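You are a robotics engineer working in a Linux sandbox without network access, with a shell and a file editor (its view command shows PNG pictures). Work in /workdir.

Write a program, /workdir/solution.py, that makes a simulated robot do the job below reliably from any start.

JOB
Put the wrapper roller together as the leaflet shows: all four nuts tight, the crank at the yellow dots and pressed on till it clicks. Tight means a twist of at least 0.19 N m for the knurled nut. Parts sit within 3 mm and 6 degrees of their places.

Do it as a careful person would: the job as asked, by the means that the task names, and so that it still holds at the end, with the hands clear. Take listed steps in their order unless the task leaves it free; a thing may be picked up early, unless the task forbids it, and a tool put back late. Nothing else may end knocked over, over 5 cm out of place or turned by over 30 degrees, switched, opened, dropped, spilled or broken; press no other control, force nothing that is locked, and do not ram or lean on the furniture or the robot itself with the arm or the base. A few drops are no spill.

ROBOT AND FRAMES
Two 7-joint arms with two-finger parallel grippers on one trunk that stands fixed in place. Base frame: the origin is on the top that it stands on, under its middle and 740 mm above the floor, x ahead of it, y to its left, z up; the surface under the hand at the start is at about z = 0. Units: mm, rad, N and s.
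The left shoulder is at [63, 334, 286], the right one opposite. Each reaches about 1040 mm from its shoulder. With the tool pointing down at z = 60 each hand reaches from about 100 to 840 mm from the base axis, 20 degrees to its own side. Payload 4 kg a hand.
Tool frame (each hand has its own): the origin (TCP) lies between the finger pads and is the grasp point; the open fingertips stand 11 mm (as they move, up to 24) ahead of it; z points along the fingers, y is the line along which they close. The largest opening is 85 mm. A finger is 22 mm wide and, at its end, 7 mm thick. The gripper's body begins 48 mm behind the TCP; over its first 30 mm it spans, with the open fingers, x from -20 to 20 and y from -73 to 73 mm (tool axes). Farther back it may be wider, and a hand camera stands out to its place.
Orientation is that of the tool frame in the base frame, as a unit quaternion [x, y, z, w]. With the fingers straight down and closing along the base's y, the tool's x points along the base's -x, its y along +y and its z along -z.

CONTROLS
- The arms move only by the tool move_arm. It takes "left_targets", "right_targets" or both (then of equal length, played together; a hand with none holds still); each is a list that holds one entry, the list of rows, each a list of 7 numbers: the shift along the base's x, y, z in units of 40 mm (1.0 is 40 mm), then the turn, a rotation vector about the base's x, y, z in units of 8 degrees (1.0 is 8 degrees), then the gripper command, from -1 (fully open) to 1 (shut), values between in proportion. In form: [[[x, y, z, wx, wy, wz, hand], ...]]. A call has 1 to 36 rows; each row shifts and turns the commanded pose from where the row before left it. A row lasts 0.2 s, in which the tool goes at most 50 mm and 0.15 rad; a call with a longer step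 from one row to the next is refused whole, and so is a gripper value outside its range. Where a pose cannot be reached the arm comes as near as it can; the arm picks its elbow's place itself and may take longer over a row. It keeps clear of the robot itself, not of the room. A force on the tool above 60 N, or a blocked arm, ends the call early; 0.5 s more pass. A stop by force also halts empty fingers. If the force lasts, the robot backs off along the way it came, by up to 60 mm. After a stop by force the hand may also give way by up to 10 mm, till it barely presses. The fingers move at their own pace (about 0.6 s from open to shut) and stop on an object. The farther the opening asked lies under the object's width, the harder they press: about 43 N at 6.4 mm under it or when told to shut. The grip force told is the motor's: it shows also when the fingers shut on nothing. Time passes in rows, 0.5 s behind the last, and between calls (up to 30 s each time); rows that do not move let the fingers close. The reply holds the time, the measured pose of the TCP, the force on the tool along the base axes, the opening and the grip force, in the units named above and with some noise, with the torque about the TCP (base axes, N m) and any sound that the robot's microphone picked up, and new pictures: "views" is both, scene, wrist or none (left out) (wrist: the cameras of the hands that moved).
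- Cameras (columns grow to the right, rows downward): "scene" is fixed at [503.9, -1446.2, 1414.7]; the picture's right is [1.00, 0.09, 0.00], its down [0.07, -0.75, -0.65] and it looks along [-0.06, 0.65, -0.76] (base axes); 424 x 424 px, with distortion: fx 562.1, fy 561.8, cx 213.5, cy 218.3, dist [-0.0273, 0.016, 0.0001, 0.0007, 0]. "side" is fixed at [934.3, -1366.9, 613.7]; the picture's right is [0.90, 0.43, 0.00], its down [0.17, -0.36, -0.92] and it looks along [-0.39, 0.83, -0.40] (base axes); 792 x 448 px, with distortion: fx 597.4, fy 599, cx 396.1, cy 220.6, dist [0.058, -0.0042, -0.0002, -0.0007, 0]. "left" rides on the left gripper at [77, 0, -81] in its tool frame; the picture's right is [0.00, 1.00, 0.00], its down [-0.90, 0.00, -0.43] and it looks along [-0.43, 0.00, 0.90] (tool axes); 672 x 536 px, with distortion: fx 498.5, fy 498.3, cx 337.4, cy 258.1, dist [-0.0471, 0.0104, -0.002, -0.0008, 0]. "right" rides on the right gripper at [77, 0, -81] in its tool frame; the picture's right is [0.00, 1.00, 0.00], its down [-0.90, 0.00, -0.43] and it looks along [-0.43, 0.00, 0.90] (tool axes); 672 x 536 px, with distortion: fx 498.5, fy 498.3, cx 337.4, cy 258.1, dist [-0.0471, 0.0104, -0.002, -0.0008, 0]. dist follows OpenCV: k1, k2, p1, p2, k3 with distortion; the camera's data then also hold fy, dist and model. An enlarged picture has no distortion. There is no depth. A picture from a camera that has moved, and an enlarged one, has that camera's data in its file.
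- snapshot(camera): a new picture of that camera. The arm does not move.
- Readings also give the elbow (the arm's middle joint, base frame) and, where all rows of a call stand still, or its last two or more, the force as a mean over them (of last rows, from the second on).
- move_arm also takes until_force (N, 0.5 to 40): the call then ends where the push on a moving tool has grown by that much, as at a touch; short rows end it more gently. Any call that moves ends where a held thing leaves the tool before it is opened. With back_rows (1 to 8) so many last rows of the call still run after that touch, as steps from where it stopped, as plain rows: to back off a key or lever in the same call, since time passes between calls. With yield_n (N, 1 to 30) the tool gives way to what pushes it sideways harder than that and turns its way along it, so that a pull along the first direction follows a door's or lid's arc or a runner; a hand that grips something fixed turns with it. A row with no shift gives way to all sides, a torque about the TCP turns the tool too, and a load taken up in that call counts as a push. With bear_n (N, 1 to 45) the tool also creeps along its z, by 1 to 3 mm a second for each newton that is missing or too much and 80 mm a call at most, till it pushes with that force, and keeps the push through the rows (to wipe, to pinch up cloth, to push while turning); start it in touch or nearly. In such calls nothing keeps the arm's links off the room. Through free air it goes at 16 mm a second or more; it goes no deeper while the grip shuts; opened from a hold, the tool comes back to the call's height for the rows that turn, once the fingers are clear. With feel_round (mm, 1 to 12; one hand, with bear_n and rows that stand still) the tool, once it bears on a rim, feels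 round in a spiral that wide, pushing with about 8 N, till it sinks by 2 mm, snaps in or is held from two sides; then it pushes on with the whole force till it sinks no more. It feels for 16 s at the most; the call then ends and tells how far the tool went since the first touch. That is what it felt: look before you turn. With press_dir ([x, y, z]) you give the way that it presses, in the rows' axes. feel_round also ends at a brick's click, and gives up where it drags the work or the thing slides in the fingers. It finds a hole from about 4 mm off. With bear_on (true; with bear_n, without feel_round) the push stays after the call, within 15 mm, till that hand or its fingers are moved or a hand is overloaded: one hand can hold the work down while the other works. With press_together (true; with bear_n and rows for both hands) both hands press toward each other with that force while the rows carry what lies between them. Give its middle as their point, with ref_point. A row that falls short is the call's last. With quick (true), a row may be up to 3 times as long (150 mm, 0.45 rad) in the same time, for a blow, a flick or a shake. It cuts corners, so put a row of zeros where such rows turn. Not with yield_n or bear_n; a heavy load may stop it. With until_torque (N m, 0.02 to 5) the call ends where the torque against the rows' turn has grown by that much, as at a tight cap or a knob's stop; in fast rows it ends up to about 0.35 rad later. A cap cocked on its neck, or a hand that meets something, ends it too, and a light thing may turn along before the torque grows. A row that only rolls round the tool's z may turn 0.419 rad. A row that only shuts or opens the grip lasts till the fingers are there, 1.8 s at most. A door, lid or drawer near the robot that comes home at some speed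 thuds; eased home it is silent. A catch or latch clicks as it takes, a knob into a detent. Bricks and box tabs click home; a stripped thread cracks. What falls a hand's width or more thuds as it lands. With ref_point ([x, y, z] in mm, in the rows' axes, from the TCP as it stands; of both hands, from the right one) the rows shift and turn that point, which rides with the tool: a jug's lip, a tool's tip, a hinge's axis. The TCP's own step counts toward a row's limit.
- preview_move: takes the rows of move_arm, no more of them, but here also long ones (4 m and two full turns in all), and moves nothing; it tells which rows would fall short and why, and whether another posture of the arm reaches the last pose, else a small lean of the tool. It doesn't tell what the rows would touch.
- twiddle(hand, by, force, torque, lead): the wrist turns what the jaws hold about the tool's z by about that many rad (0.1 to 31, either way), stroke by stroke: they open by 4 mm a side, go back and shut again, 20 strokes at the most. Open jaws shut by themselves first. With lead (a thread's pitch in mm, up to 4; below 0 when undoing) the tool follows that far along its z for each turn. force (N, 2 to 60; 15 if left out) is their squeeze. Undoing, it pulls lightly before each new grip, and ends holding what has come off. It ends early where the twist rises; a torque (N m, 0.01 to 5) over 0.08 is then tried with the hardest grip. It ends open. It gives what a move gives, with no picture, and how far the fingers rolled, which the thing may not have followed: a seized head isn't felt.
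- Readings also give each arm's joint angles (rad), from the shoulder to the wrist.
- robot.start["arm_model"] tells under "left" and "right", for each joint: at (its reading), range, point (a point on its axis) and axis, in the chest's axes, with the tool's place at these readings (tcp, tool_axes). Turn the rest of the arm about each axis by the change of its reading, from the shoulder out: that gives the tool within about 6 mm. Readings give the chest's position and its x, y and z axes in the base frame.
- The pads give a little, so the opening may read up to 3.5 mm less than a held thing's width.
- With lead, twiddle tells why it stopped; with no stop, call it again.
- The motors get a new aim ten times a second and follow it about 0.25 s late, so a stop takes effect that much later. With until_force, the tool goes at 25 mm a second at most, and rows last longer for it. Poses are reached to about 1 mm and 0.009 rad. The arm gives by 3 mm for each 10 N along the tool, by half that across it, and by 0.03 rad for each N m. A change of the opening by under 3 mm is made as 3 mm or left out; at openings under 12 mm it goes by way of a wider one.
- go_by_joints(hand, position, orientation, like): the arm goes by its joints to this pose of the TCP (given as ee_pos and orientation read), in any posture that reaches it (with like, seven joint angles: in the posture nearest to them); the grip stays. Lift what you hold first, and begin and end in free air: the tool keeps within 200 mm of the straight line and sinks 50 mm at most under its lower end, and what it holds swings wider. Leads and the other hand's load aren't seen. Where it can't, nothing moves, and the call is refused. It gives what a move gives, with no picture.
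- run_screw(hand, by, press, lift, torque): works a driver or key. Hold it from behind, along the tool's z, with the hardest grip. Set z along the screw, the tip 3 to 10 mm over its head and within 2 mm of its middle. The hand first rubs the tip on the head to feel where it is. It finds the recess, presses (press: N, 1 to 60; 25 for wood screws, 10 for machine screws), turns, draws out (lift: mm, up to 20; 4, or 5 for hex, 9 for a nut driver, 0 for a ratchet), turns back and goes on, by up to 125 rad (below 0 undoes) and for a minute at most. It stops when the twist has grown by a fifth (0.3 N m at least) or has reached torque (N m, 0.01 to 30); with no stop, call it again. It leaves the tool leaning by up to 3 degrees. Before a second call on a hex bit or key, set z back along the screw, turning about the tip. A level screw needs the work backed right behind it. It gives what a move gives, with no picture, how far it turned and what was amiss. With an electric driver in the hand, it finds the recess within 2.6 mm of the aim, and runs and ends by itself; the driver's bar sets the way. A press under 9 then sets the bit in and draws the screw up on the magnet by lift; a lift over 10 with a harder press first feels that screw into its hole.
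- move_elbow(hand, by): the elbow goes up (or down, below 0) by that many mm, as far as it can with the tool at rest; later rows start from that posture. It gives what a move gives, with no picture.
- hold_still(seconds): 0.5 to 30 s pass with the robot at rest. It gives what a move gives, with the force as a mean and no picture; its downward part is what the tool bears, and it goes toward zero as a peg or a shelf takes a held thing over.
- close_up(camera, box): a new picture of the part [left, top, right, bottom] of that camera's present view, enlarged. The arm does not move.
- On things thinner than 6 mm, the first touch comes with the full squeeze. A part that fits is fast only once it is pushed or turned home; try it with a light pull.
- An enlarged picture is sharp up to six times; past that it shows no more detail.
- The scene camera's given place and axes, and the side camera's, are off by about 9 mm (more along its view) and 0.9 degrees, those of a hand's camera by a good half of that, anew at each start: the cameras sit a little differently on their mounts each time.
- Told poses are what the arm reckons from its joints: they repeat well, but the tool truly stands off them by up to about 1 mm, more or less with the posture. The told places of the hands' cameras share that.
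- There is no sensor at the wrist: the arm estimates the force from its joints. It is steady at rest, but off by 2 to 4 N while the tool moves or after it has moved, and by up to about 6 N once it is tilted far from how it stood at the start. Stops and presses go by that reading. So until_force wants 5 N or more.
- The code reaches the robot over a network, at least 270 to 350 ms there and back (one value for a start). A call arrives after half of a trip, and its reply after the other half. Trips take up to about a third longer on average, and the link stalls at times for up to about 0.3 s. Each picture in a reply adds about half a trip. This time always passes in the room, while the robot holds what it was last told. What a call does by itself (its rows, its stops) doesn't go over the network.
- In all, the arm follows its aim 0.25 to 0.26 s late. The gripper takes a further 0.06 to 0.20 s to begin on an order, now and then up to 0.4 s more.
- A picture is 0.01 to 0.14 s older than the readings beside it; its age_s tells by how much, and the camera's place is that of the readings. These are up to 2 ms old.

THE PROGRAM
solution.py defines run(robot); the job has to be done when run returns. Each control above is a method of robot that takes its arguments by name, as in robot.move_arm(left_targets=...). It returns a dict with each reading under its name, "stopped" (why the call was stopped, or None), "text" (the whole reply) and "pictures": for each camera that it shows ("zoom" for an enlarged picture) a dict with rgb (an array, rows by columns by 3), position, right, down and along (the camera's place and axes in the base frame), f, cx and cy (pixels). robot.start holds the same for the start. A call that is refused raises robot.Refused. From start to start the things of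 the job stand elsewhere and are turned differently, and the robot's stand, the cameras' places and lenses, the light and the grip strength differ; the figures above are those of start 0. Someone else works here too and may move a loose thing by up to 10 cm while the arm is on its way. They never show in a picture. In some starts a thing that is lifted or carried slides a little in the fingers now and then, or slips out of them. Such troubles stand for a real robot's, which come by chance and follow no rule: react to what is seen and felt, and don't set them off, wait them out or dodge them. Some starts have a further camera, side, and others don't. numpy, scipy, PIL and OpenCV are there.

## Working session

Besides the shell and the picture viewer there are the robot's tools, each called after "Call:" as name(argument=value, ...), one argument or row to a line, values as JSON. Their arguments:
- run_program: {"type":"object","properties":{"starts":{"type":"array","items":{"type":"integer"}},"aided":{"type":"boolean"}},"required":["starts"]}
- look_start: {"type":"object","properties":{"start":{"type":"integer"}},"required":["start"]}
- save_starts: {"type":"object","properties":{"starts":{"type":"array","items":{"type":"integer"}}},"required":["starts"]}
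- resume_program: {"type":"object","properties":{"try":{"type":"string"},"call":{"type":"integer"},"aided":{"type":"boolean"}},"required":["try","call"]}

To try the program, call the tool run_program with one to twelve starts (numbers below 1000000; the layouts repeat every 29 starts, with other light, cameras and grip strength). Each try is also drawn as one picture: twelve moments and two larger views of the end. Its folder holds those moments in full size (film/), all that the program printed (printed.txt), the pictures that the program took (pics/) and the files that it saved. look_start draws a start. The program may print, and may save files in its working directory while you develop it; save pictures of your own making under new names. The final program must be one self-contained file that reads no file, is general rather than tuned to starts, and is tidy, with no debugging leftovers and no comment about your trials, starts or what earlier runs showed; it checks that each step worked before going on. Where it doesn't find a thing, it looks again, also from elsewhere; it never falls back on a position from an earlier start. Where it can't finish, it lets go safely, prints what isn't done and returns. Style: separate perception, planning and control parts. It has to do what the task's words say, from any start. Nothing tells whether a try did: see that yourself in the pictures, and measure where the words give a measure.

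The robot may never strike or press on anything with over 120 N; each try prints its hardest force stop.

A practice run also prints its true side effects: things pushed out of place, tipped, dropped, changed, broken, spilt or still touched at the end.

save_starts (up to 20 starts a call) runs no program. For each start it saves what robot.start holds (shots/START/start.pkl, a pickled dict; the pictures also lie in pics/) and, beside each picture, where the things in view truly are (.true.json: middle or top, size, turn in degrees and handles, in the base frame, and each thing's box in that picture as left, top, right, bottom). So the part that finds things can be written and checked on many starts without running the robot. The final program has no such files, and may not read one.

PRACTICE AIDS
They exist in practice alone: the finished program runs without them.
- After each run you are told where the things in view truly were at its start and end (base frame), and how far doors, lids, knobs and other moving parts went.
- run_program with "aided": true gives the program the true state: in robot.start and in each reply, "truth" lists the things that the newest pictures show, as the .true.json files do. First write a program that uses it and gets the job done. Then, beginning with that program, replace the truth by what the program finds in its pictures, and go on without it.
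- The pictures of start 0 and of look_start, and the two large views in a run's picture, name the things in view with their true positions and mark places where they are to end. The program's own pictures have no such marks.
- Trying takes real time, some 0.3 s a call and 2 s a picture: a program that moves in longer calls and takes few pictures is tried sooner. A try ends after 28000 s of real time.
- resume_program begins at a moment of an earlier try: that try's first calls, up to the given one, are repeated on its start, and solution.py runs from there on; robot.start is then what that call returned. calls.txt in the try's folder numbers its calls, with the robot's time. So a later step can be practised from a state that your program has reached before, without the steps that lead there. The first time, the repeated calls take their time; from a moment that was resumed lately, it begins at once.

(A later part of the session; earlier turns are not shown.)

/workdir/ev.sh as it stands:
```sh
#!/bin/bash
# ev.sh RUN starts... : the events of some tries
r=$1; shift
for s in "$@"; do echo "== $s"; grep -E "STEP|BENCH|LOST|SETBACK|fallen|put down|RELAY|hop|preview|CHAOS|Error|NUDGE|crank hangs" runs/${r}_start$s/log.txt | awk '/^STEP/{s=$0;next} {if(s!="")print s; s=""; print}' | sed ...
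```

Call:
run_program(
  starts=[1041,1042,1043,1044,1045,1046,1047,1048,1049,1050,1051,1052],
)

```text
start 1041: the program ran to its end; ended at 2208 s after 873 calls; force stops 0; side effects: none; picture: runs/057_start1041/film.png
truly, at the start (base frame, mm): side frame middle [233.0, -224.0, 44.0], turned -64.0 degrees; bridge bar middle [150.0, -396.0, 6.0], turned -166.0 degrees; bearing block middle [342.0, -116.0, 17.0], turned 133.0 degrees; bearing block middle [195.0, -325.0, 17.0], turned -52.0 degrees; dough ramp middle [189.0, -9.0, 29.0], turned -40.0 degrees; side frame middle [463.0, -479.0, 44.0], turned -32.0 degrees; bridge bar middle [691.0, -336.0, 6.0], turned 47.0 degrees; bearing block middle [319.0, -544.0, 17.0], turned -167.0 degrees; bearing block middle [456.0, -565.0, 17.0], turned -101.0 degrees; dough ramp middle [571.0, -450.0, 29.0], turned -51.0 degrees; drive roller middle [480.0, -238.0, 29.0], turned 47.0 degrees; pressure roller middle [520.0, -180.0, 29.0], turned 47.0 degrees; knurled nut middle [126.0, -232.0, 7.0], turned 110.0 degrees; knurled nut middle [84.0, -79.0, 7.0], turned -163.0 degrees; knurled nut middle [453.0, -647.0, 7.0], turned 133.0 degrees; knurled nut middle [557.0, -607.0, 7.0], turned -133.0 degrees
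truly, at the end (base frame, mm): side frame middle [418.0, -375.0, 58.0], turned 135.0 degrees; bridge bar middle [296.0, -254.0, 108.0], turned -45.0 degrees; bearing block middle [297.0, -254.0, 52.0], turned 135.0 degrees; bearing block middle [297.0, -254.0, 85.0], turned -45.0 degrees; dough ramp middle [318.0, -354.0, 43.0], turned -45.0 degrees; side frame middle [298.0, -254.0, 58.0], turned -45.0 degrees; bridge bar middle [417.0, -375.0, 108.0], turned 135.0 degrees; bearing block middle [418.0, -375.0, 85.0], turned 135.0 degrees; bearing block middle [418.0, -375.0, 52.0], turned 135.0 degrees; dough ramp middle [396.0, -276.0, 43.0], turned 135.0 degrees; drive roller middle [362.0, -318.0, 62.0], turned -135.0 degrees; pressure roller middle [353.0, -310.0, 95.0], turned 45.0 degrees; knurled nut middle [318.0, -233.0, 121.0], turned 27.0 degrees; knurled nut middle [276.0, -276.0, 121.0], turned 148.0 degrees; knurled nut middle [396.0, -396.0, 121.0], turned 50.0 degrees; knurled nut middle [438.0, -354.0, 121.0], turned -137.0 degrees

start 1042: the program ran to its end; ended at 2416 s after 908 calls; force stops 0; side effects: none; picture: runs/057_start1042/film.png
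truly, at the start (base frame, mm): side frame middle [212.0, -201.0, 44.0], turned -47.0 degrees; bridge bar middle [81.0, -212.0, 6.0], turned -60.0 degrees; bearing block middle [176.0, -148.0, 17.0], turned -26.0 degrees; bearing block middle [358.0, 50.0, 17.0], turned 146.0 degrees; dough ramp middle [198.0, -52.0, 29.0], turned -73.0 degrees; side frame middle [388.0, -439.0, 44.0], turned -49.0 degrees; bridge bar middle [273.0, -352.0, 6.0], turned 48.0 degrees; bearing block middle [511.0, -473.0, 17.0], turned -78.0 degrees; bearing block middle [781.0, -228.0, 17.0], turned -132.0 degrees; dough ramp middle [520.0, -346.0, 29.0], turned -40.0 degrees; drive roller middle [450.0, -146.0, 29.0], turned 40.0 degrees; pressure roller middle [497.0, -93.0, 29.0], turned 40.0 degrees; knurled nut middle [14.0, -90.0, 7.0], turned 35.0 degrees; knurled nut middle [245.0, 43.0, 7.0], turned 33.0 degrees; knurled nut middle [500.0, -561.0, 7.0], turned 50.0 degrees; knurled nut middle [422.0, -507.0, 7.0], turned 67.0 degrees
truly, at the end (base frame, mm): side frame middle [297.0, -184.0, 58.0], turned -45.0 degrees; bridge bar middle [298.0, -184.0, 108.0], turned -45.0 degrees; bearing block middle [296.0, -184.0, 85.0], turned -45.0 degrees; bearing block middle [296.0, -184.0, 52.0], turned 135.0 degrees; dough ramp middle [396.0, -205.0, 43.0], turned 135.0 degrees; side frame middle [417.0, -304.0, 58.0], turned 135.0 degrees; bridge bar middle [417.0, -304.0, 108.0], turned 135.0 degrees; bearing block middle [417.0, -304.0, 52.0], turned -45.0 degrees; bearing block middle [417.0, -304.0, 85.0], turned 135.0 degrees; dough ramp middle [318.0, -283.0, 43.0], turned -45.0 degrees; drive roller middle [362.0, -248.0, 62.0], turned -135.0 degrees; pressure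 roller middle [355.0, -241.0, 95.0], turned 45.0 degrees; knurled nut middle [438.0, -283.0, 121.0], turned -135.0 degrees; knurled nut middle [276.0, -205.0, 121.0], turned -19.0 degrees; knurled nut middle [318.0, -163.0, 121.0], turned 72.0 degrees; knurled nut middle [396.0, -325.0, 121.0], turned 18.0 degrees

start 1043: the program ran to its end; ended at 2321 s after 914 calls; force stops 0; side effects: none; picture: runs/057_start1043/film.png
truly, at the start (base frame, mm): side frame middle [147.0, -98.0, 44.0], turned -58.0 degrees; bridge bar middle [207.0, -408.0, 6.0], turned 144.0 degrees; bearing block middle [272.0, 73.0, 17.0], turned 50.0 degrees; bearing block middle [80.0, -244.0, 17.0], turned 114.0 degrees; dough ramp middle [194.0, 28.0, 29.0], turned 163.0 degrees; side frame middle [305.0, -438.0, 44.0], turned -48.0 degrees; bridge bar middle [439.0, -402.0, 6.0], turned 21.0 degrees; bearing block middle [686.0, -336.0, 17.0], turned 169.0 degrees; bearing block middle [422.0, -499.0, 17.0], turned 19.0 degrees; dough ramp middle [496.0, -333.0, 29.0], turned -29.0 degrees; drive roller middle [385.0, -148.0, 29.0], turned 48.0 degrees; pressure roller middle [425.0, -90.0, 29.0], turned 48.0 degrees; knurled nut middle [55.0, -190.0, 7.0], turned -42.0 degrees; knurled nut middle [100.0, -26.0, 7.0], turned 116.0 degrees; knurled nut middle [445.0, -568.0, 7.0], turned 177.0 degrees; knurled nut middle [563.0, -437.0, 7.0], turned -152.0 degrees
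truly, at the end (base frame, mm): side frame middle [226.0, -183.0, 58.0], turned -45.0 degrees; bridge bar middle [347.0, -303.0, 108.0], turned 135.0 degrees; bearing block middle [225.0, -183.0, 52.0], turned -45.0 degrees; bearing block middle [225.0, -183.0, 85.0], turned -45.0 degrees; dough ramp middle [326.0, -205.0, 43.0], turned 135.0 degrees; side frame middle [346.0, -304.0, 58.0], turned -45.0 degrees; bridge bar middle [226.0, -183.0, 108.0], turned 135.0 degrees; bearing block middle [347.0, -304.0, 85.0], turned 135.0 degrees; bearing block middle [346.0, -303.0, 52.0], turned 135.0 degrees; dough ramp middle [248.0, -283.0, 43.0], turned -45.0 degrees; drive roller middle [290.0, -247.0, 62.0], turned -135.0 degrees; pressure roller middle [283.0, -241.0, 95.0], turned 45.0 degrees; knurled nut middle [205.0, -205.0, 121.0], turned -121.0 degrees; knurled nut middle [368.0, -283.0, 121.0], turned 174.0 degrees; knurled nut middle [325.0, -325.0, 121.0], turned -80.0 degrees; knurled nut middle [247.0, -162.0, 121.0], turned -156.0 degrees

start 1044: the program ran to its end; ended at 2558 s after 1032 calls; force stops 0; side effects: none; picture: runs/057_start1044/film.png
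truly, at the start (base frame, mm): side frame middle [199.0, -267.0, 44.0], turned -66.0 degrees; bridge bar middle [250.0, -424.0, 6.0], turned 71.0 degrees; bearing block middle [234.0, 2.0, 17.0], turned 18.0 degrees; bearing block middle [334.0, 26.0, 17.0], turned -132.0 degrees; dough ramp middle [299.0, -93.0, 29.0], turned 23.0 degrees; side frame middle [461.0, -403.0, 44.0], turned -42.0 degrees; bridge bar middle [335.0, -475.0, 6.0], turned -105.0 degrees; bearing block middle [854.0, -282.0, 17.0], turned -141.0 degrees; bearing block middle [592.0, -487.0, 17.0], turned 48.0 degrees; dough ramp middle [572.0, -368.0, 29.0], turned -56.0 degrees; drive roller middle [492.0, -182.0, 29.0], turned 44.0 degrees; pressure roller middle [536.0, -126.0, 29.0], turned 44.0 degrees; knurled nut middle [76.0, -40.0, 7.0], turned -166.0 degrees; knurled nut middle [558.0, -576.0, 7.0], turned 87.0 degrees; knurled nut middle [461.0, -558.0, 7.0], turned 43.0 degrees; crank middle [771.0, -354.0, 10.0], turned 72.0 degrees
truly, at the end (base frame, mm): side frame middle [333.0, -219.0, 58.0], turned -44.0 degrees; bridge bar middle [452.0, -339.0, 108.0], turned -45.0 degrees; bearing block middle [332.0, -218.0, 52.0], turned 136.0 degrees; dough ramp middle [354.0, -318.0, 43.0], turned -45.0 degrees; side frame middle [453.0, -340.0, 58.0], turned 135.0 degrees; bridge bar middle [333.0, -219.0, 108.0], turned -45.0 degrees; bearing block middle [453.0, -340.0, 85.0], turned -45.0 degrees; bearing block middle [454.0, -340.0, 52.0], turned 135.0 degrees; dough ramp middle [431.0, -240.0, 43.0], turned 135.0 degrees; drive roller middle [397.0, -283.0, 62.0], turned -135.0 degrees; pressure roller middle [388.0, -276.0, 95.0], turned 45.0 degrees; knurled nut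 middle [311.0, -241.0, 121.0], turned -164.0 degrees; knurled nut middle [353.0, -198.0, 121.0], turned 117.0 degrees; knurled nut middle [474.0, -318.0, 121.0], turned -74.0 degrees; knurled nut middle [431.0, -361.0, 121.0], turned -12.0 degrees; crank middle [490.0, -376.0, 40.0], turned -144.0 degrees

start 1045: the program ran to its end; ended at 1889 s after 806 calls; force stops 0; side effects: none; picture: runs/057_start1045/film.png
truly, at the start (base frame, mm): side frame middle [185.0, -221.0, 44.0], turned -51.0 degrees; bridge bar middle [263.0, -385.0, 6.0], turned -4.0 degrees; bearing block middle [211.0, -57.0, 17.0], turned -107.0 degrees; bearing block middle [35.0, -235.0, 17.0], turned 72.0 degrees; dough ramp middle [309.0, 7.0, 29.0], turned 40.0 degrees; side frame middle [500.0, -383.0, 44.0], turned -78.0 degrees; bridge bar middle [490.0, -489.0, 6.0], turned 125.0 degrees; bearing block middle [585.0, -355.0, 17.0], turned -147.0 degrees; bearing block middle [630.0, -252.0, 17.0], turned 48.0 degrees; dough ramp middle [550.0, -602.0, 29.0], turned -131.0 degrees; drive roller middle [460.0, -153.0, 29.0], turned 48.0 degrees; pressure roller middle [499.0, -94.0, 29.0], turned 48.0 degrees; knurled nut middle [67.0, -147.0, 7.0], turned 62.0 degrees; knurled nut middle [221.0, -133.0, 7.0], turned 168.0 degrees; knurled nut middle [438.0, -473.0, 7.0], turned -66.0 degrees; knurled nut middle [671.0, -382.0, 7.0], turned 59.0 degrees
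truly, at the end (base frame, mm): side frame middle [297.0, -184.0, 58.0], turned -45.0 degrees; bridge bar middle [263.0, -385.0, 6.0], turned -4.0 degrees; bearing block middle [297.0, -184.0, 53.0], turned 135.0 degrees; bearing block middle [371.0, -292.0, 31.0], turned 140.0 degrees; dough ramp middle [309.0, 7.0, 29.0], turned 40.0 degrees; side frame middle [417.0, -304.0, 58.0], turned -45.0 degrees; bridge bar middle [490.0, -489.0, 6.0], turned 125.0 degrees; bearing block middle [418.0, -304.0, 53.0], turned 135.0 degrees; bearing block middle [296.0, -184.0, 86.0], turned -45.0 degrees; dough ramp middle [550.0, -602.0, 29.0], turned -131.0 degrees; drive roller middle [361.0, -247.0, 62.0], turned 45.0 degrees; pressure roller middle [502.0, -91.0, 29.0], turned 48.0 degrees; knurled nut middle [67.0, -147.0, 7.0], turned 62.0 degrees; knurled nut middle [221.0, -133.0, 7.0], turned 168.0 degrees; knurled nut middle [438.0, -473.0, 7.0], turned -66.0 degrees; knurled nut middle [671.0, -382.0, 7.0], turned 59.0 degrees
FAILED RuntimeError('step cap')

start 1046: the program ran to its end; ended at 2521 s after 947 calls; force stops 0; side effects: none; picture: runs/057_start1046/film.png
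truly, at the start (base frame, mm): side frame middle [228.0, -485.0, 44.0], turned -52.0 degrees; bridge bar middle [86.0, -443.0, 6.0], turned -119.0 degrees; bearing block middle [192.0, -441.0, 17.0], turned -13.0 degrees; bearing block middle [394.0, -137.0, 17.0], turned -23.0 degrees; dough ramp middle [208.0, -262.0, 29.0], turned -62.0 degrees; side frame middle [319.0, -569.0, 44.0], turned -27.0 degrees; bridge bar middle [396.0, -673.0, 6.0], turned -81.0 degrees; bearing block middle [633.0, -392.0, 17.0], turned 149.0 degrees; bearing block middle [452.0, -608.0, 17.0], turned 154.0 degrees; dough ramp middle [615.0, -515.0, 29.0], turned 104.0 degrees; drive roller middle [476.0, -313.0, 29.0], turned 46.0 degrees; pressure roller middle [517.0, -256.0, 29.0], turned 46.0 degrees; knurled nut middle [75.0, -187.0, 7.0], turned -121.0 degrees; knurled nut middle [207.0, -31.0, 7.0], turned 170.0 degrees; knurled nut middle [476.0, -717.0, 7.0], turned 112.0 degrees; knurled nut middle [518.0, -691.0, 7.0], turned -137.0 degrees
truly, at the end (base frame, mm): side frame middle [297.0, -325.0, 58.0], turned -45.0 degrees; bridge bar middle [296.0, -325.0, 108.0], turned -45.0 degrees; bearing block middle [296.0, -325.0, 85.0], turned 135.0 degrees; bearing block middle [297.0, -325.0, 52.0], turned -45.0 degrees; dough ramp middle [395.0, -346.0, 43.0], turned 135.0 degrees; side frame middle [417.0, -446.0, 58.0], turned 135.0 degrees; bridge bar middle [417.0, -446.0, 108.0], turned -45.0 degrees; bearing block middle [417.0, -446.0, 52.0], turned 135.0 degrees; bearing block middle [417.0, -446.0, 85.0], turned -45.0 degrees; dough ramp middle [317.0, -424.0, 43.0], turned -45.0 degrees; drive roller middle [362.0, -390.0, 62.0], turned -135.0 degrees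; pressure roller middle [353.0, -381.0, 95.0], turned 45.0 degrees; knurled nut middle [318.0, -304.0, 121.0], turned 146.0 degrees; knurled nut middle [276.0, -346.0, 121.0], turned -123.0 degrees; knurled nut middle [438.0, -424.0, 121.0], turned 46.0 degrees; knurled nut middle [396.0, -467.0, 121.0], turned 155.0 degrees

start 1047: the program ran to its end; ended at 2054 s after 769 calls; force stops 0; side effects: none; picture: runs/057_start1047/film.png
truly, at the start (base frame, mm): side frame middle [232.0, -142.0, 44.0], turned -41.0 degrees; bridge bar middle [235.0, -16.0, 6.0], turned -76.0 degrees; bearing block middle [221.0, -367.0, 17.0], turned 21.0 degrees; bearing block middle [94.0, -178.0, 17.0], turned 47.0 degrees; dough ramp middle [308.0, 57.0, 29.0], turned 136.0 degrees; side frame middle [447.0, -418.0, 44.0], turned -75.0 degrees; bridge bar middle [399.0, -515.0, 6.0], turned -142.0 degrees; bearing block middle [601.0, -247.0, 17.0], turned 76.0 degrees; bearing block middle [623.0, -373.0, 17.0], turned 86.0 degrees; dough ramp middle [530.0, -368.0, 29.0], turned -50.0 degrees; drive roller middle [458.0, -151.0, 29.0], turned 45.0 degrees; pressure roller middle [500.0, -94.0, 29.0], turned 45.0 degrees; knurled nut middle [207.0, -93.0, 7.0], turned -67.0 degrees; knurled nut middle [137.0, 49.0, 7.0], turned 128.0 degrees; knurled nut middle [458.0, -506.0, 7.0], turned -114.0 degrees; knurled nut middle [606.0, -478.0, 7.0], turned -59.0 degrees
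truly, at the end (base frame, mm): side frame middle [297.0, -183.0, 58.0], turned -45.0 degrees; bridge bar middle [297.0, -184.0, 108.0], turned -45.0 degrees; bearing block middle [418.0, -304.0, 52.0], turned -45.0 degrees; bearing block middle [296.0, -183.0, 52.0], turned 135.0 degrees; dough ramp middle [396.0, -205.0, 43.0], turned 135.0 degrees; side frame middle [418.0, -304.0, 58.0], turned -45.0 degrees; bridge bar middle [418.0, -304.0, 108.0], turned -45.0 degrees; bearing block middle [297.0, -183.0, 85.0], turned 135.0 degrees; bearing block middle [417.0, -304.0, 85.0], turned 135.0 degrees; dough ramp middle [318.0, -284.0, 43.0], turned -45.0 degrees; drive roller middle [362.0, -248.0, 62.0], turned -135.0 degrees; pressure roller middle [355.0, -241.0, 95.0], turned 45.0 degrees; knurled nut middle [318.0, -163.0, 121.0], turned -163.0 degrees; knurled nut middle [276.0, -205.0, 121.0], turned -20.0 degrees; knurled nut middle [396.0, -325.0, 121.0], turned 152.0 degrees; knurled nut middle [438.0, -283.0, 121.0], turned -154.0 degrees

start 1048: the program ran to its end; ended at 2190 s after 886 calls; force stops 0; side effects: none; picture: runs/057_start1048/film.png
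truly, at the start (base frame, mm): side frame middle [245.0, -152.0, 44.0], turned -53.0 degrees; bridge bar middle [305.0, 52.0, 6.0], turned -168.0 degrees; bearing block middle [200.0, -278.0, 17.0], turned 80.0 degrees; bearing block middle [167.0, -84.0, 17.0], turned -2.0 degrees; dough ramp middle [281.0, -17.0, 29.0], turned -44.0 degrees; side frame middle [495.0, -389.0, 44.0], turned -45.0 degrees; bridge bar middle [486.0, -305.0, 6.0], turned -51.0 degrees; bearing block middle [327.0, -410.0, 17.0], turned 67.0 degrees; bearing block middle [577.0, -315.0, 17.0], turned -132.0 degrees; dough ramp middle [704.0, -400.0, 29.0], turned -134.0 degrees; drive roller middle [448.0, -143.0, 29.0], turned 51.0 degrees; pressure roller middle [484.0, -83.0, 29.0], turned 51.0 degrees; knurled nut middle [114.0, -172.0, 7.0], turned 79.0 degrees; knurled nut middle [240.0, -89.0, 7.0], turned -118.0 degrees; knurled nut middle [476.0, -473.0, 7.0], turned 27.0 degrees; knurled nut middle [485.0, -546.0, 7.0], turned -100.0 degrees
truly, at the end (base frame, mm): side frame middle [297.0, -184.0, 58.0], turned -44.0 degrees; bridge bar middle [298.0, -183.0, 108.0], turned 135.0 degrees; bearing block middle [418.0, -305.0, 85.0], turned 135.0 degrees; bearing block middle [297.0, -183.0, 52.0], turned -44.0 degrees; dough ramp middle [318.0, -284.0, 43.0], turned -45.0 degrees; side frame middle [417.0, -304.0, 58.0], turned -45.0 degrees; bridge bar middle [417.0, -305.0, 108.0], turned 135.0 degrees; bearing block middle [297.0, -183.0, 85.0], turned 136.0 degrees; bearing block middle [418.0, -304.0, 52.0], turned -45.0 degrees; dough ramp middle [396.0, -205.0, 43.0], turned 135.0 degrees; drive roller middle [362.0, -248.0, 62.0], turned -135.0 degrees; pressure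 roller middle [353.0, -240.0, 95.0], turned 45.0 degrees; knurled nut middle [318.0, -163.0, 121.0], turned -13.0 degrees; knurled nut middle [276.0, -205.0, 121.0], turned -149.0 degrees; knurled nut middle [396.0, -325.0, 121.0], turned -47.0 degrees; knurled nut middle [438.0, -283.0, 121.0], turned 163.0 degrees

start 1049: the program ran to its end; ended at 2445 s after 968 calls; force stops 0; side effects: none; picture: runs/057_start1049/film.png
truly, at the start (base frame, mm): side frame middle [228.0, -135.0, 44.0], turned -47.0 degrees; bridge bar middle [83.0, -208.0, 6.0], turned -127.0 degrees; bearing block middle [137.0, -280.0, 17.0], turned -6.0 degrees; bearing block middle [204.0, -30.0, 17.0], turned 148.0 degrees; dough ramp middle [287.0, -6.0, 29.0], turned -41.0 degrees; side frame middle [458.0, -415.0, 44.0], turned -54.0 degrees; bridge bar middle [332.0, -412.0, 6.0], turned -128.0 degrees; bearing block middle [595.0, -255.0, 17.0], turned 43.0 degrees; bearing block middle [760.0, -272.0, 17.0], turned 140.0 degrees; dough ramp middle [563.0, -343.0, 29.0], turned -25.0 degrees; drive roller middle [449.0, -136.0, 29.0], turned 44.0 degrees; pressure roller middle [492.0, -80.0, 29.0], turned 44.0 degrees; knurled nut middle [3.0, -211.0, 7.0], turned 158.0 degrees; knurled nut middle [194.0, 129.0, 7.0], turned -52.0 degrees; knurled nut middle [461.0, -598.0, 7.0], turned -149.0 degrees; knurled nut middle [526.0, -455.0, 7.0], turned -16.0 degrees
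truly, at the end (base frame, mm): side frame middle [297.0, -183.0, 58.0], turned -45.0 degrees; bridge bar middle [298.0, -183.0, 108.0], turned 135.0 degrees; bearing block middle [296.0, -183.0, 85.0], turned -45.0 degrees; bearing block middle [296.0, -182.0, 52.0], turned 135.0 degrees; dough ramp middle [397.0, -205.0, 43.0], turned 135.0 degrees; side frame middle [417.0, -303.0, 58.0], turned -45.0 degrees; bridge bar middle [417.0, -303.0, 108.0], turned -45.0 degrees; bearing block middle [417.0, -303.0, 52.0], turned -45.0 degrees; bearing block middle [417.0, -304.0, 85.0], turned 135.0 degrees; dough ramp middle [318.0, -284.0, 43.0], turned -45.0 degrees; drive roller middle [362.0, -248.0, 62.0], turned -135.0 degrees; pressure roller middle [354.0, -240.0, 95.0], turned -135.0 degrees; knurled nut middle [318.0, -163.0, 121.0], turned 87.0 degrees; knurled nut middle [276.0, -205.0, 121.0], turned 6.0 degrees; knurled nut middle [438.0, -283.0, 121.0], turned 127.0 degrees; knurled nut middle [396.0, -325.0, 121.0], turned -118.0 degrees

start 1050: the program ran to its end; ended at 2389 s after 967 calls; force stops 0; side effects: none; picture: runs/057_start1050/film.png
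truly, at the start (base frame, mm): side frame middle [220.0, -189.0, 44.0], turned -38.0 degrees; bridge bar middle [174.0, -114.0, 6.0], turned -47.0 degrees; bearing block middle [68.0, -211.0, 17.0], turned -110.0 degrees; bearing block middle [93.0, -16.0, 17.0], turned 153.0 degrees; dough ramp middle [322.0, 4.0, 29.0], turned 179.0 degrees; side frame middle [445.0, -403.0, 44.0], turned -77.0 degrees; bridge bar middle [538.0, -476.0, 6.0], turned -106.0 degrees; bearing block middle [189.0, -280.0, 17.0], turned 65.0 degrees; bearing block middle [686.0, -417.0, 17.0], turned 136.0 degrees; dough ramp middle [580.0, -296.0, 29.0], turned -129.0 degrees; drive roller middle [458.0, -151.0, 29.0], turned 45.0 degrees; pressure roller middle [500.0, -94.0, 29.0], turned 45.0 degrees; knurled nut middle [129.0, -190.0, 7.0], turned -147.0 degrees; knurled nut middle [172.0, 0.0, 7.0], turned -103.0 degrees; knurled nut middle [430.0, -644.0, 7.0], turned 35.0 degrees; knurled nut middle [643.0, -450.0, 7.0], turned 23.0 degrees
truly, at the end (base frame, mm): side frame middle [297.0, -184.0, 58.0], turned -45.0 degrees; bridge bar middle [296.0, -184.0, 108.0], turned -45.0 degrees; bearing block middle [418.0, -304.0, 52.0], turned 135.0 degrees; bearing block middle [297.0, -184.0, 52.0], turned -45.0 degrees; dough ramp middle [319.0, -283.0, 43.0], turned -45.0 degrees; side frame middle [418.0, -304.0, 58.0], turned -45.0 degrees; bridge bar middle [416.0, -304.0, 108.0], turned -45.0 degrees; bearing block middle [418.0, -304.0, 85.0], turned -45.0 degrees; bearing block middle [297.0, -184.0, 85.0], turned -45.0 degrees; dough ramp middle [397.0, -205.0, 43.0], turned 135.0 degrees; drive roller middle [362.0, -248.0, 62.0], turned -135.0 degrees; pressure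 roller middle [355.0, -241.0, 95.0], turned 45.0 degrees; knurled nut middle [318.0, -162.0, 121.0], turned 140.0 degrees; knurled nut middle [276.0, -205.0, 121.0], turned 135.0 degrees; knurled nut middle [396.0, -325.0, 121.0], turned 9.0 degrees; knurled nut middle [438.0, -283.0, 121.0], turned -47.0 degrees

start 1051: the program ran to its end; ended at 2632 s after 1039 calls; force stops 0; side effects: none; picture: runs/057_start1051/film.png
truly, at the start (base frame, mm): side frame middle [195.0, -123.0, 44.0], turned -62.0 degrees; bridge bar middle [190.0, -320.0, 6.0], turned 21.0 degrees; bearing block middle [360.0, -23.0, 17.0], turned 26.0 degrees; bearing block middle [176.0, -59.0, 17.0], turned 40.0 degrees; dough ramp middle [200.0, 115.0, 29.0], turned 108.0 degrees; side frame middle [408.0, -384.0, 44.0], turned -45.0 degrees; bridge bar middle [574.0, -581.0, 6.0], turned -164.0 degrees; bearing block middle [413.0, -443.0, 17.0], turned 44.0 degrees; bearing block middle [493.0, -364.0, 17.0], turned -106.0 degrees; dough ramp middle [583.0, -279.0, 29.0], turned -125.0 degrees; drive roller middle [457.0, -149.0, 29.0], turned 45.0 degrees; pressure roller middle [499.0, -92.0, 29.0], turned 45.0 degrees; knurled nut middle [91.0, -226.0, 7.0], turned 89.0 degrees; knurled nut middle [112.0, 38.0, 7.0], turned 87.0 degrees; knurled nut middle [556.0, -419.0, 7.0], turned 90.0 degrees; knurled nut middle [534.0, -512.0, 7.0], turned 29.0 degrees
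truly, at the end (base frame, mm): side frame middle [298.0, -183.0, 58.0], turned -47.0 degrees; bridge bar middle [417.0, -304.0, 108.0], turned -45.0 degrees; bearing block middle [297.0, -183.0, 52.0], turned -46.0 degrees; bearing block middle [297.0, -183.0, 85.0], turned -47.0 degrees; dough ramp middle [318.0, -283.0, 43.0], turned -45.0 degrees; side frame middle [417.0, -305.0, 58.0], turned 135.0 degrees; bridge bar middle [297.0, -183.0, 108.0], turned -45.0 degrees; bearing block middle [417.0, -304.0, 85.0], turned 135.0 degrees; bearing block middle [418.0, -305.0, 52.0], turned -45.0 degrees; dough ramp middle [396.0, -205.0, 43.0], turned 135.0 degrees; drive roller middle [361.0, -248.0, 62.0], turned 45.0 degrees; pressure roller middle [354.0, -240.0, 95.0], turned 45.0 degrees; knurled nut middle [438.0, -283.0, 121.0], turned 168.0 degrees; knurled nut middle [276.0, -205.0, 121.0], turned -54.0 degrees; knurled nut middle [318.0, -163.0, 121.0], turned -6.0 degrees; knurled nut middle [396.0, -325.0, 121.0], turned -27.0 degrees

start 1052: the program ran to its end; ended at 1979 s after 772 calls; force stops 0; side effects: none; picture: runs/057_start1052/film.png
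truly, at the start (base frame, mm): side frame middle [210.0, -183.0, 44.0], turned -44.0 degrees; bridge bar middle [244.0, -100.0, 6.0], turned -147.0 degrees; bearing block middle [148.0, -174.0, 17.0], turned 141.0 degrees; bearing block middle [107.0, -15.0, 17.0], turned -131.0 degrees; dough ramp middle [305.0, 20.0, 29.0], turned 173.0 degrees; side frame middle [328.0, -423.0, 44.0], turned -82.0 degrees; bridge bar middle [373.0, -623.0, 6.0], turned 30.0 degrees; bearing block middle [457.0, -357.0, 17.0], turned 171.0 degrees; bearing block middle [331.0, -541.0, 17.0], turned -31.0 degrees; dough ramp middle [626.0, -371.0, 29.0], turned 155.0 degrees; drive roller middle [475.0, -168.0, 29.0], turned 41.0 degrees; pressure roller middle [520.0, -114.0, 29.0], turned 41.0 degrees; knurled nut middle [88.0, -194.0, 7.0], turned 136.0 degrees; knurled nut middle [99.0, -146.0, 7.0], turned -51.0 degrees; knurled nut middle [439.0, -566.0, 7.0], turned 114.0 degrees; knurled nut middle [546.0, -499.0, 7.0], turned 7.0 degrees
truly, at the end (base frame, mm): side frame middle [297.0, -184.0, 58.0], turned -45.0 degrees; bridge bar middle [298.0, -183.0, 108.0], turned 134.0 degrees; bearing block middle [297.0, -183.0, 52.0], turned 135.0 degrees; bearing block middle [296.0, -184.0, 85.0], turned -45.0 degrees; dough ramp middle [318.0, -283.0, 43.0], turned -45.0 degrees; side frame middle [418.0, -304.0, 58.0], turned -44.0 degrees; bridge bar middle [418.0, -304.0, 108.0], turned 136.0 degrees; bearing block middle [418.0, -304.0, 85.0], turned 135.0 degrees; bearing block middle [418.0, -304.0, 52.0], turned 136.0 degrees; dough ramp middle [396.0, -205.0, 43.0], turned 135.0 degrees; drive roller middle [362.0, -248.0, 62.0], turned -135.0 degrees; pressure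 roller middle [354.0, -241.0, 95.0], turned 45.0 degrees; knurled nut middle [318.0, -163.0, 121.0], turned 37.0 degrees; knurled nut middle [276.0, -205.0, 121.0], turned 131.0 degrees; knurled nut middle [396.0, -325.0, 121.0], turned 26.0 degrees; knurled nut middle [438.0, -283.0, 121.0], turned -74.0 degrees
```

```bash
cd /workdir; N=300 ./ev.sh 057 1045 | tail -42; grep "CHECKPOINT e" runs/057_start1045/log.txt | tail -12 | awk '{print $3}' | tr '\n' ' '
```

```text
== 1045
STEP drive roller call 196
CHAOS drive roller [432.5, -175.1, 175.3] call 213
LOST the drive roller slipped out of the fingers
 fallen drive roller 0.68 [ 437.69 -183.66 15.24] [-0. -1. -0.]
STEP upper plain block call 260
 RELAY block right [ 410.74 -608.08 16.5 ]
 put down block [ 410.74 -608.08 16.5 ] [0. 0. 1.] True False [ 0.16 -0.33 0.01] [-4. 2.8 2.9]
CHAOS block [385.4, -274.6, 183.2] call 303
LOST the block slipped out of the fingers
 fallen block 0.66 [ 371.03 -292.76 31.65] [ 0.01 -0.02 1. ]
CHAOS block [630.1, -251.4, 41.5] call 333
SETBACK Setback('the right arm did not get there (the held thing left the tool)')
 put down block [ 410.74 -608.08 16.5 ] [0. 0. 1.] True False [-0.45 -0.25 -0.28] [-1.7 0.2 1.2]
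STEP upper dotted block call 382
LOST the block can't be gripped where it lies
 fallen block 0.66 [ 371.24 -291.72 29.94] [-0.01 0.01 1. ]
LOST the block can't be gripped where it lies
 fallen block 0.68 [ 371.35 -291.84 30.35] [0. 0. 1.]
 fallen block 0.65 [ 371.22 -291.81 29.36] [-0. -0. 1.]
 fallen block 0.72 [ 371.04 -292.69 31.09] [ 0. -0.01 1. ]
 fallen block 0.15 [ 239.8 -466.47 132.24] [-0.02 0.96 -0.27]
 fallen block 0.37 [ 364.08 -299.97 42.15] [0.01 0.06 1. ]
 fallen block 0.7 [ 371.31 -291.41 29.57] [ 0.01 -0.01 1. ]
 fallen block 0.35 [ 379.98 -350.31 34.97] [-0.98 -0.07 -0.18]
 fallen block 0.76 [ 371.31 -291.49 29.6 ] [-0. 0.01 1. ]
 fallen block 0.22 [ 461.22 -264.85 51.33] [-0.25 -0.97 0.03]
 fallen block 0.26 [ 461.38 -263.52 38.59] [ 0.1 -0.99 -0.11]
 fallen block 0.64 [ 371.01 -291.75 30.13] [-0. 0.01 1. ]
 fallen block 0.14 [ 357.02 -279.67 57.55] [-0.17 -0.98 0.06]
 fallen block 0.68 [ 371.35 -291.86 29.41] [-0. -0. 1.]
 fallen block 0.69 [ 371.21 -292.54 31.35] [ 0. -0. 1.]
 fallen block 0.0 None None
 fallen block 0.35 [ 364.05 -300.42 42.49] [-0.01 -0.06 1. ]
 fallen block 0.68 [ 371.55 -291.56 29.1 ] [-0.01 0.01 1. ]
 fallen block 0.32 [ 382.55 -348.18 58.09] [-0.22 0.96 0.14]
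 fallen block 0.77 [ 371.21 -291.48 29.52] [ 0. -0.02 1. ]
 fallen block 0.27 [ 469.71 -258.89 31.49] [-0. 1. -0.08]
 if s.n-G.get('n0',s.n)>CFG.get('cap',9999): G.pop('n0'); raise RuntimeError('step cap')
RuntimeError: step cap
e214 e304 e334 e382 e396 
```

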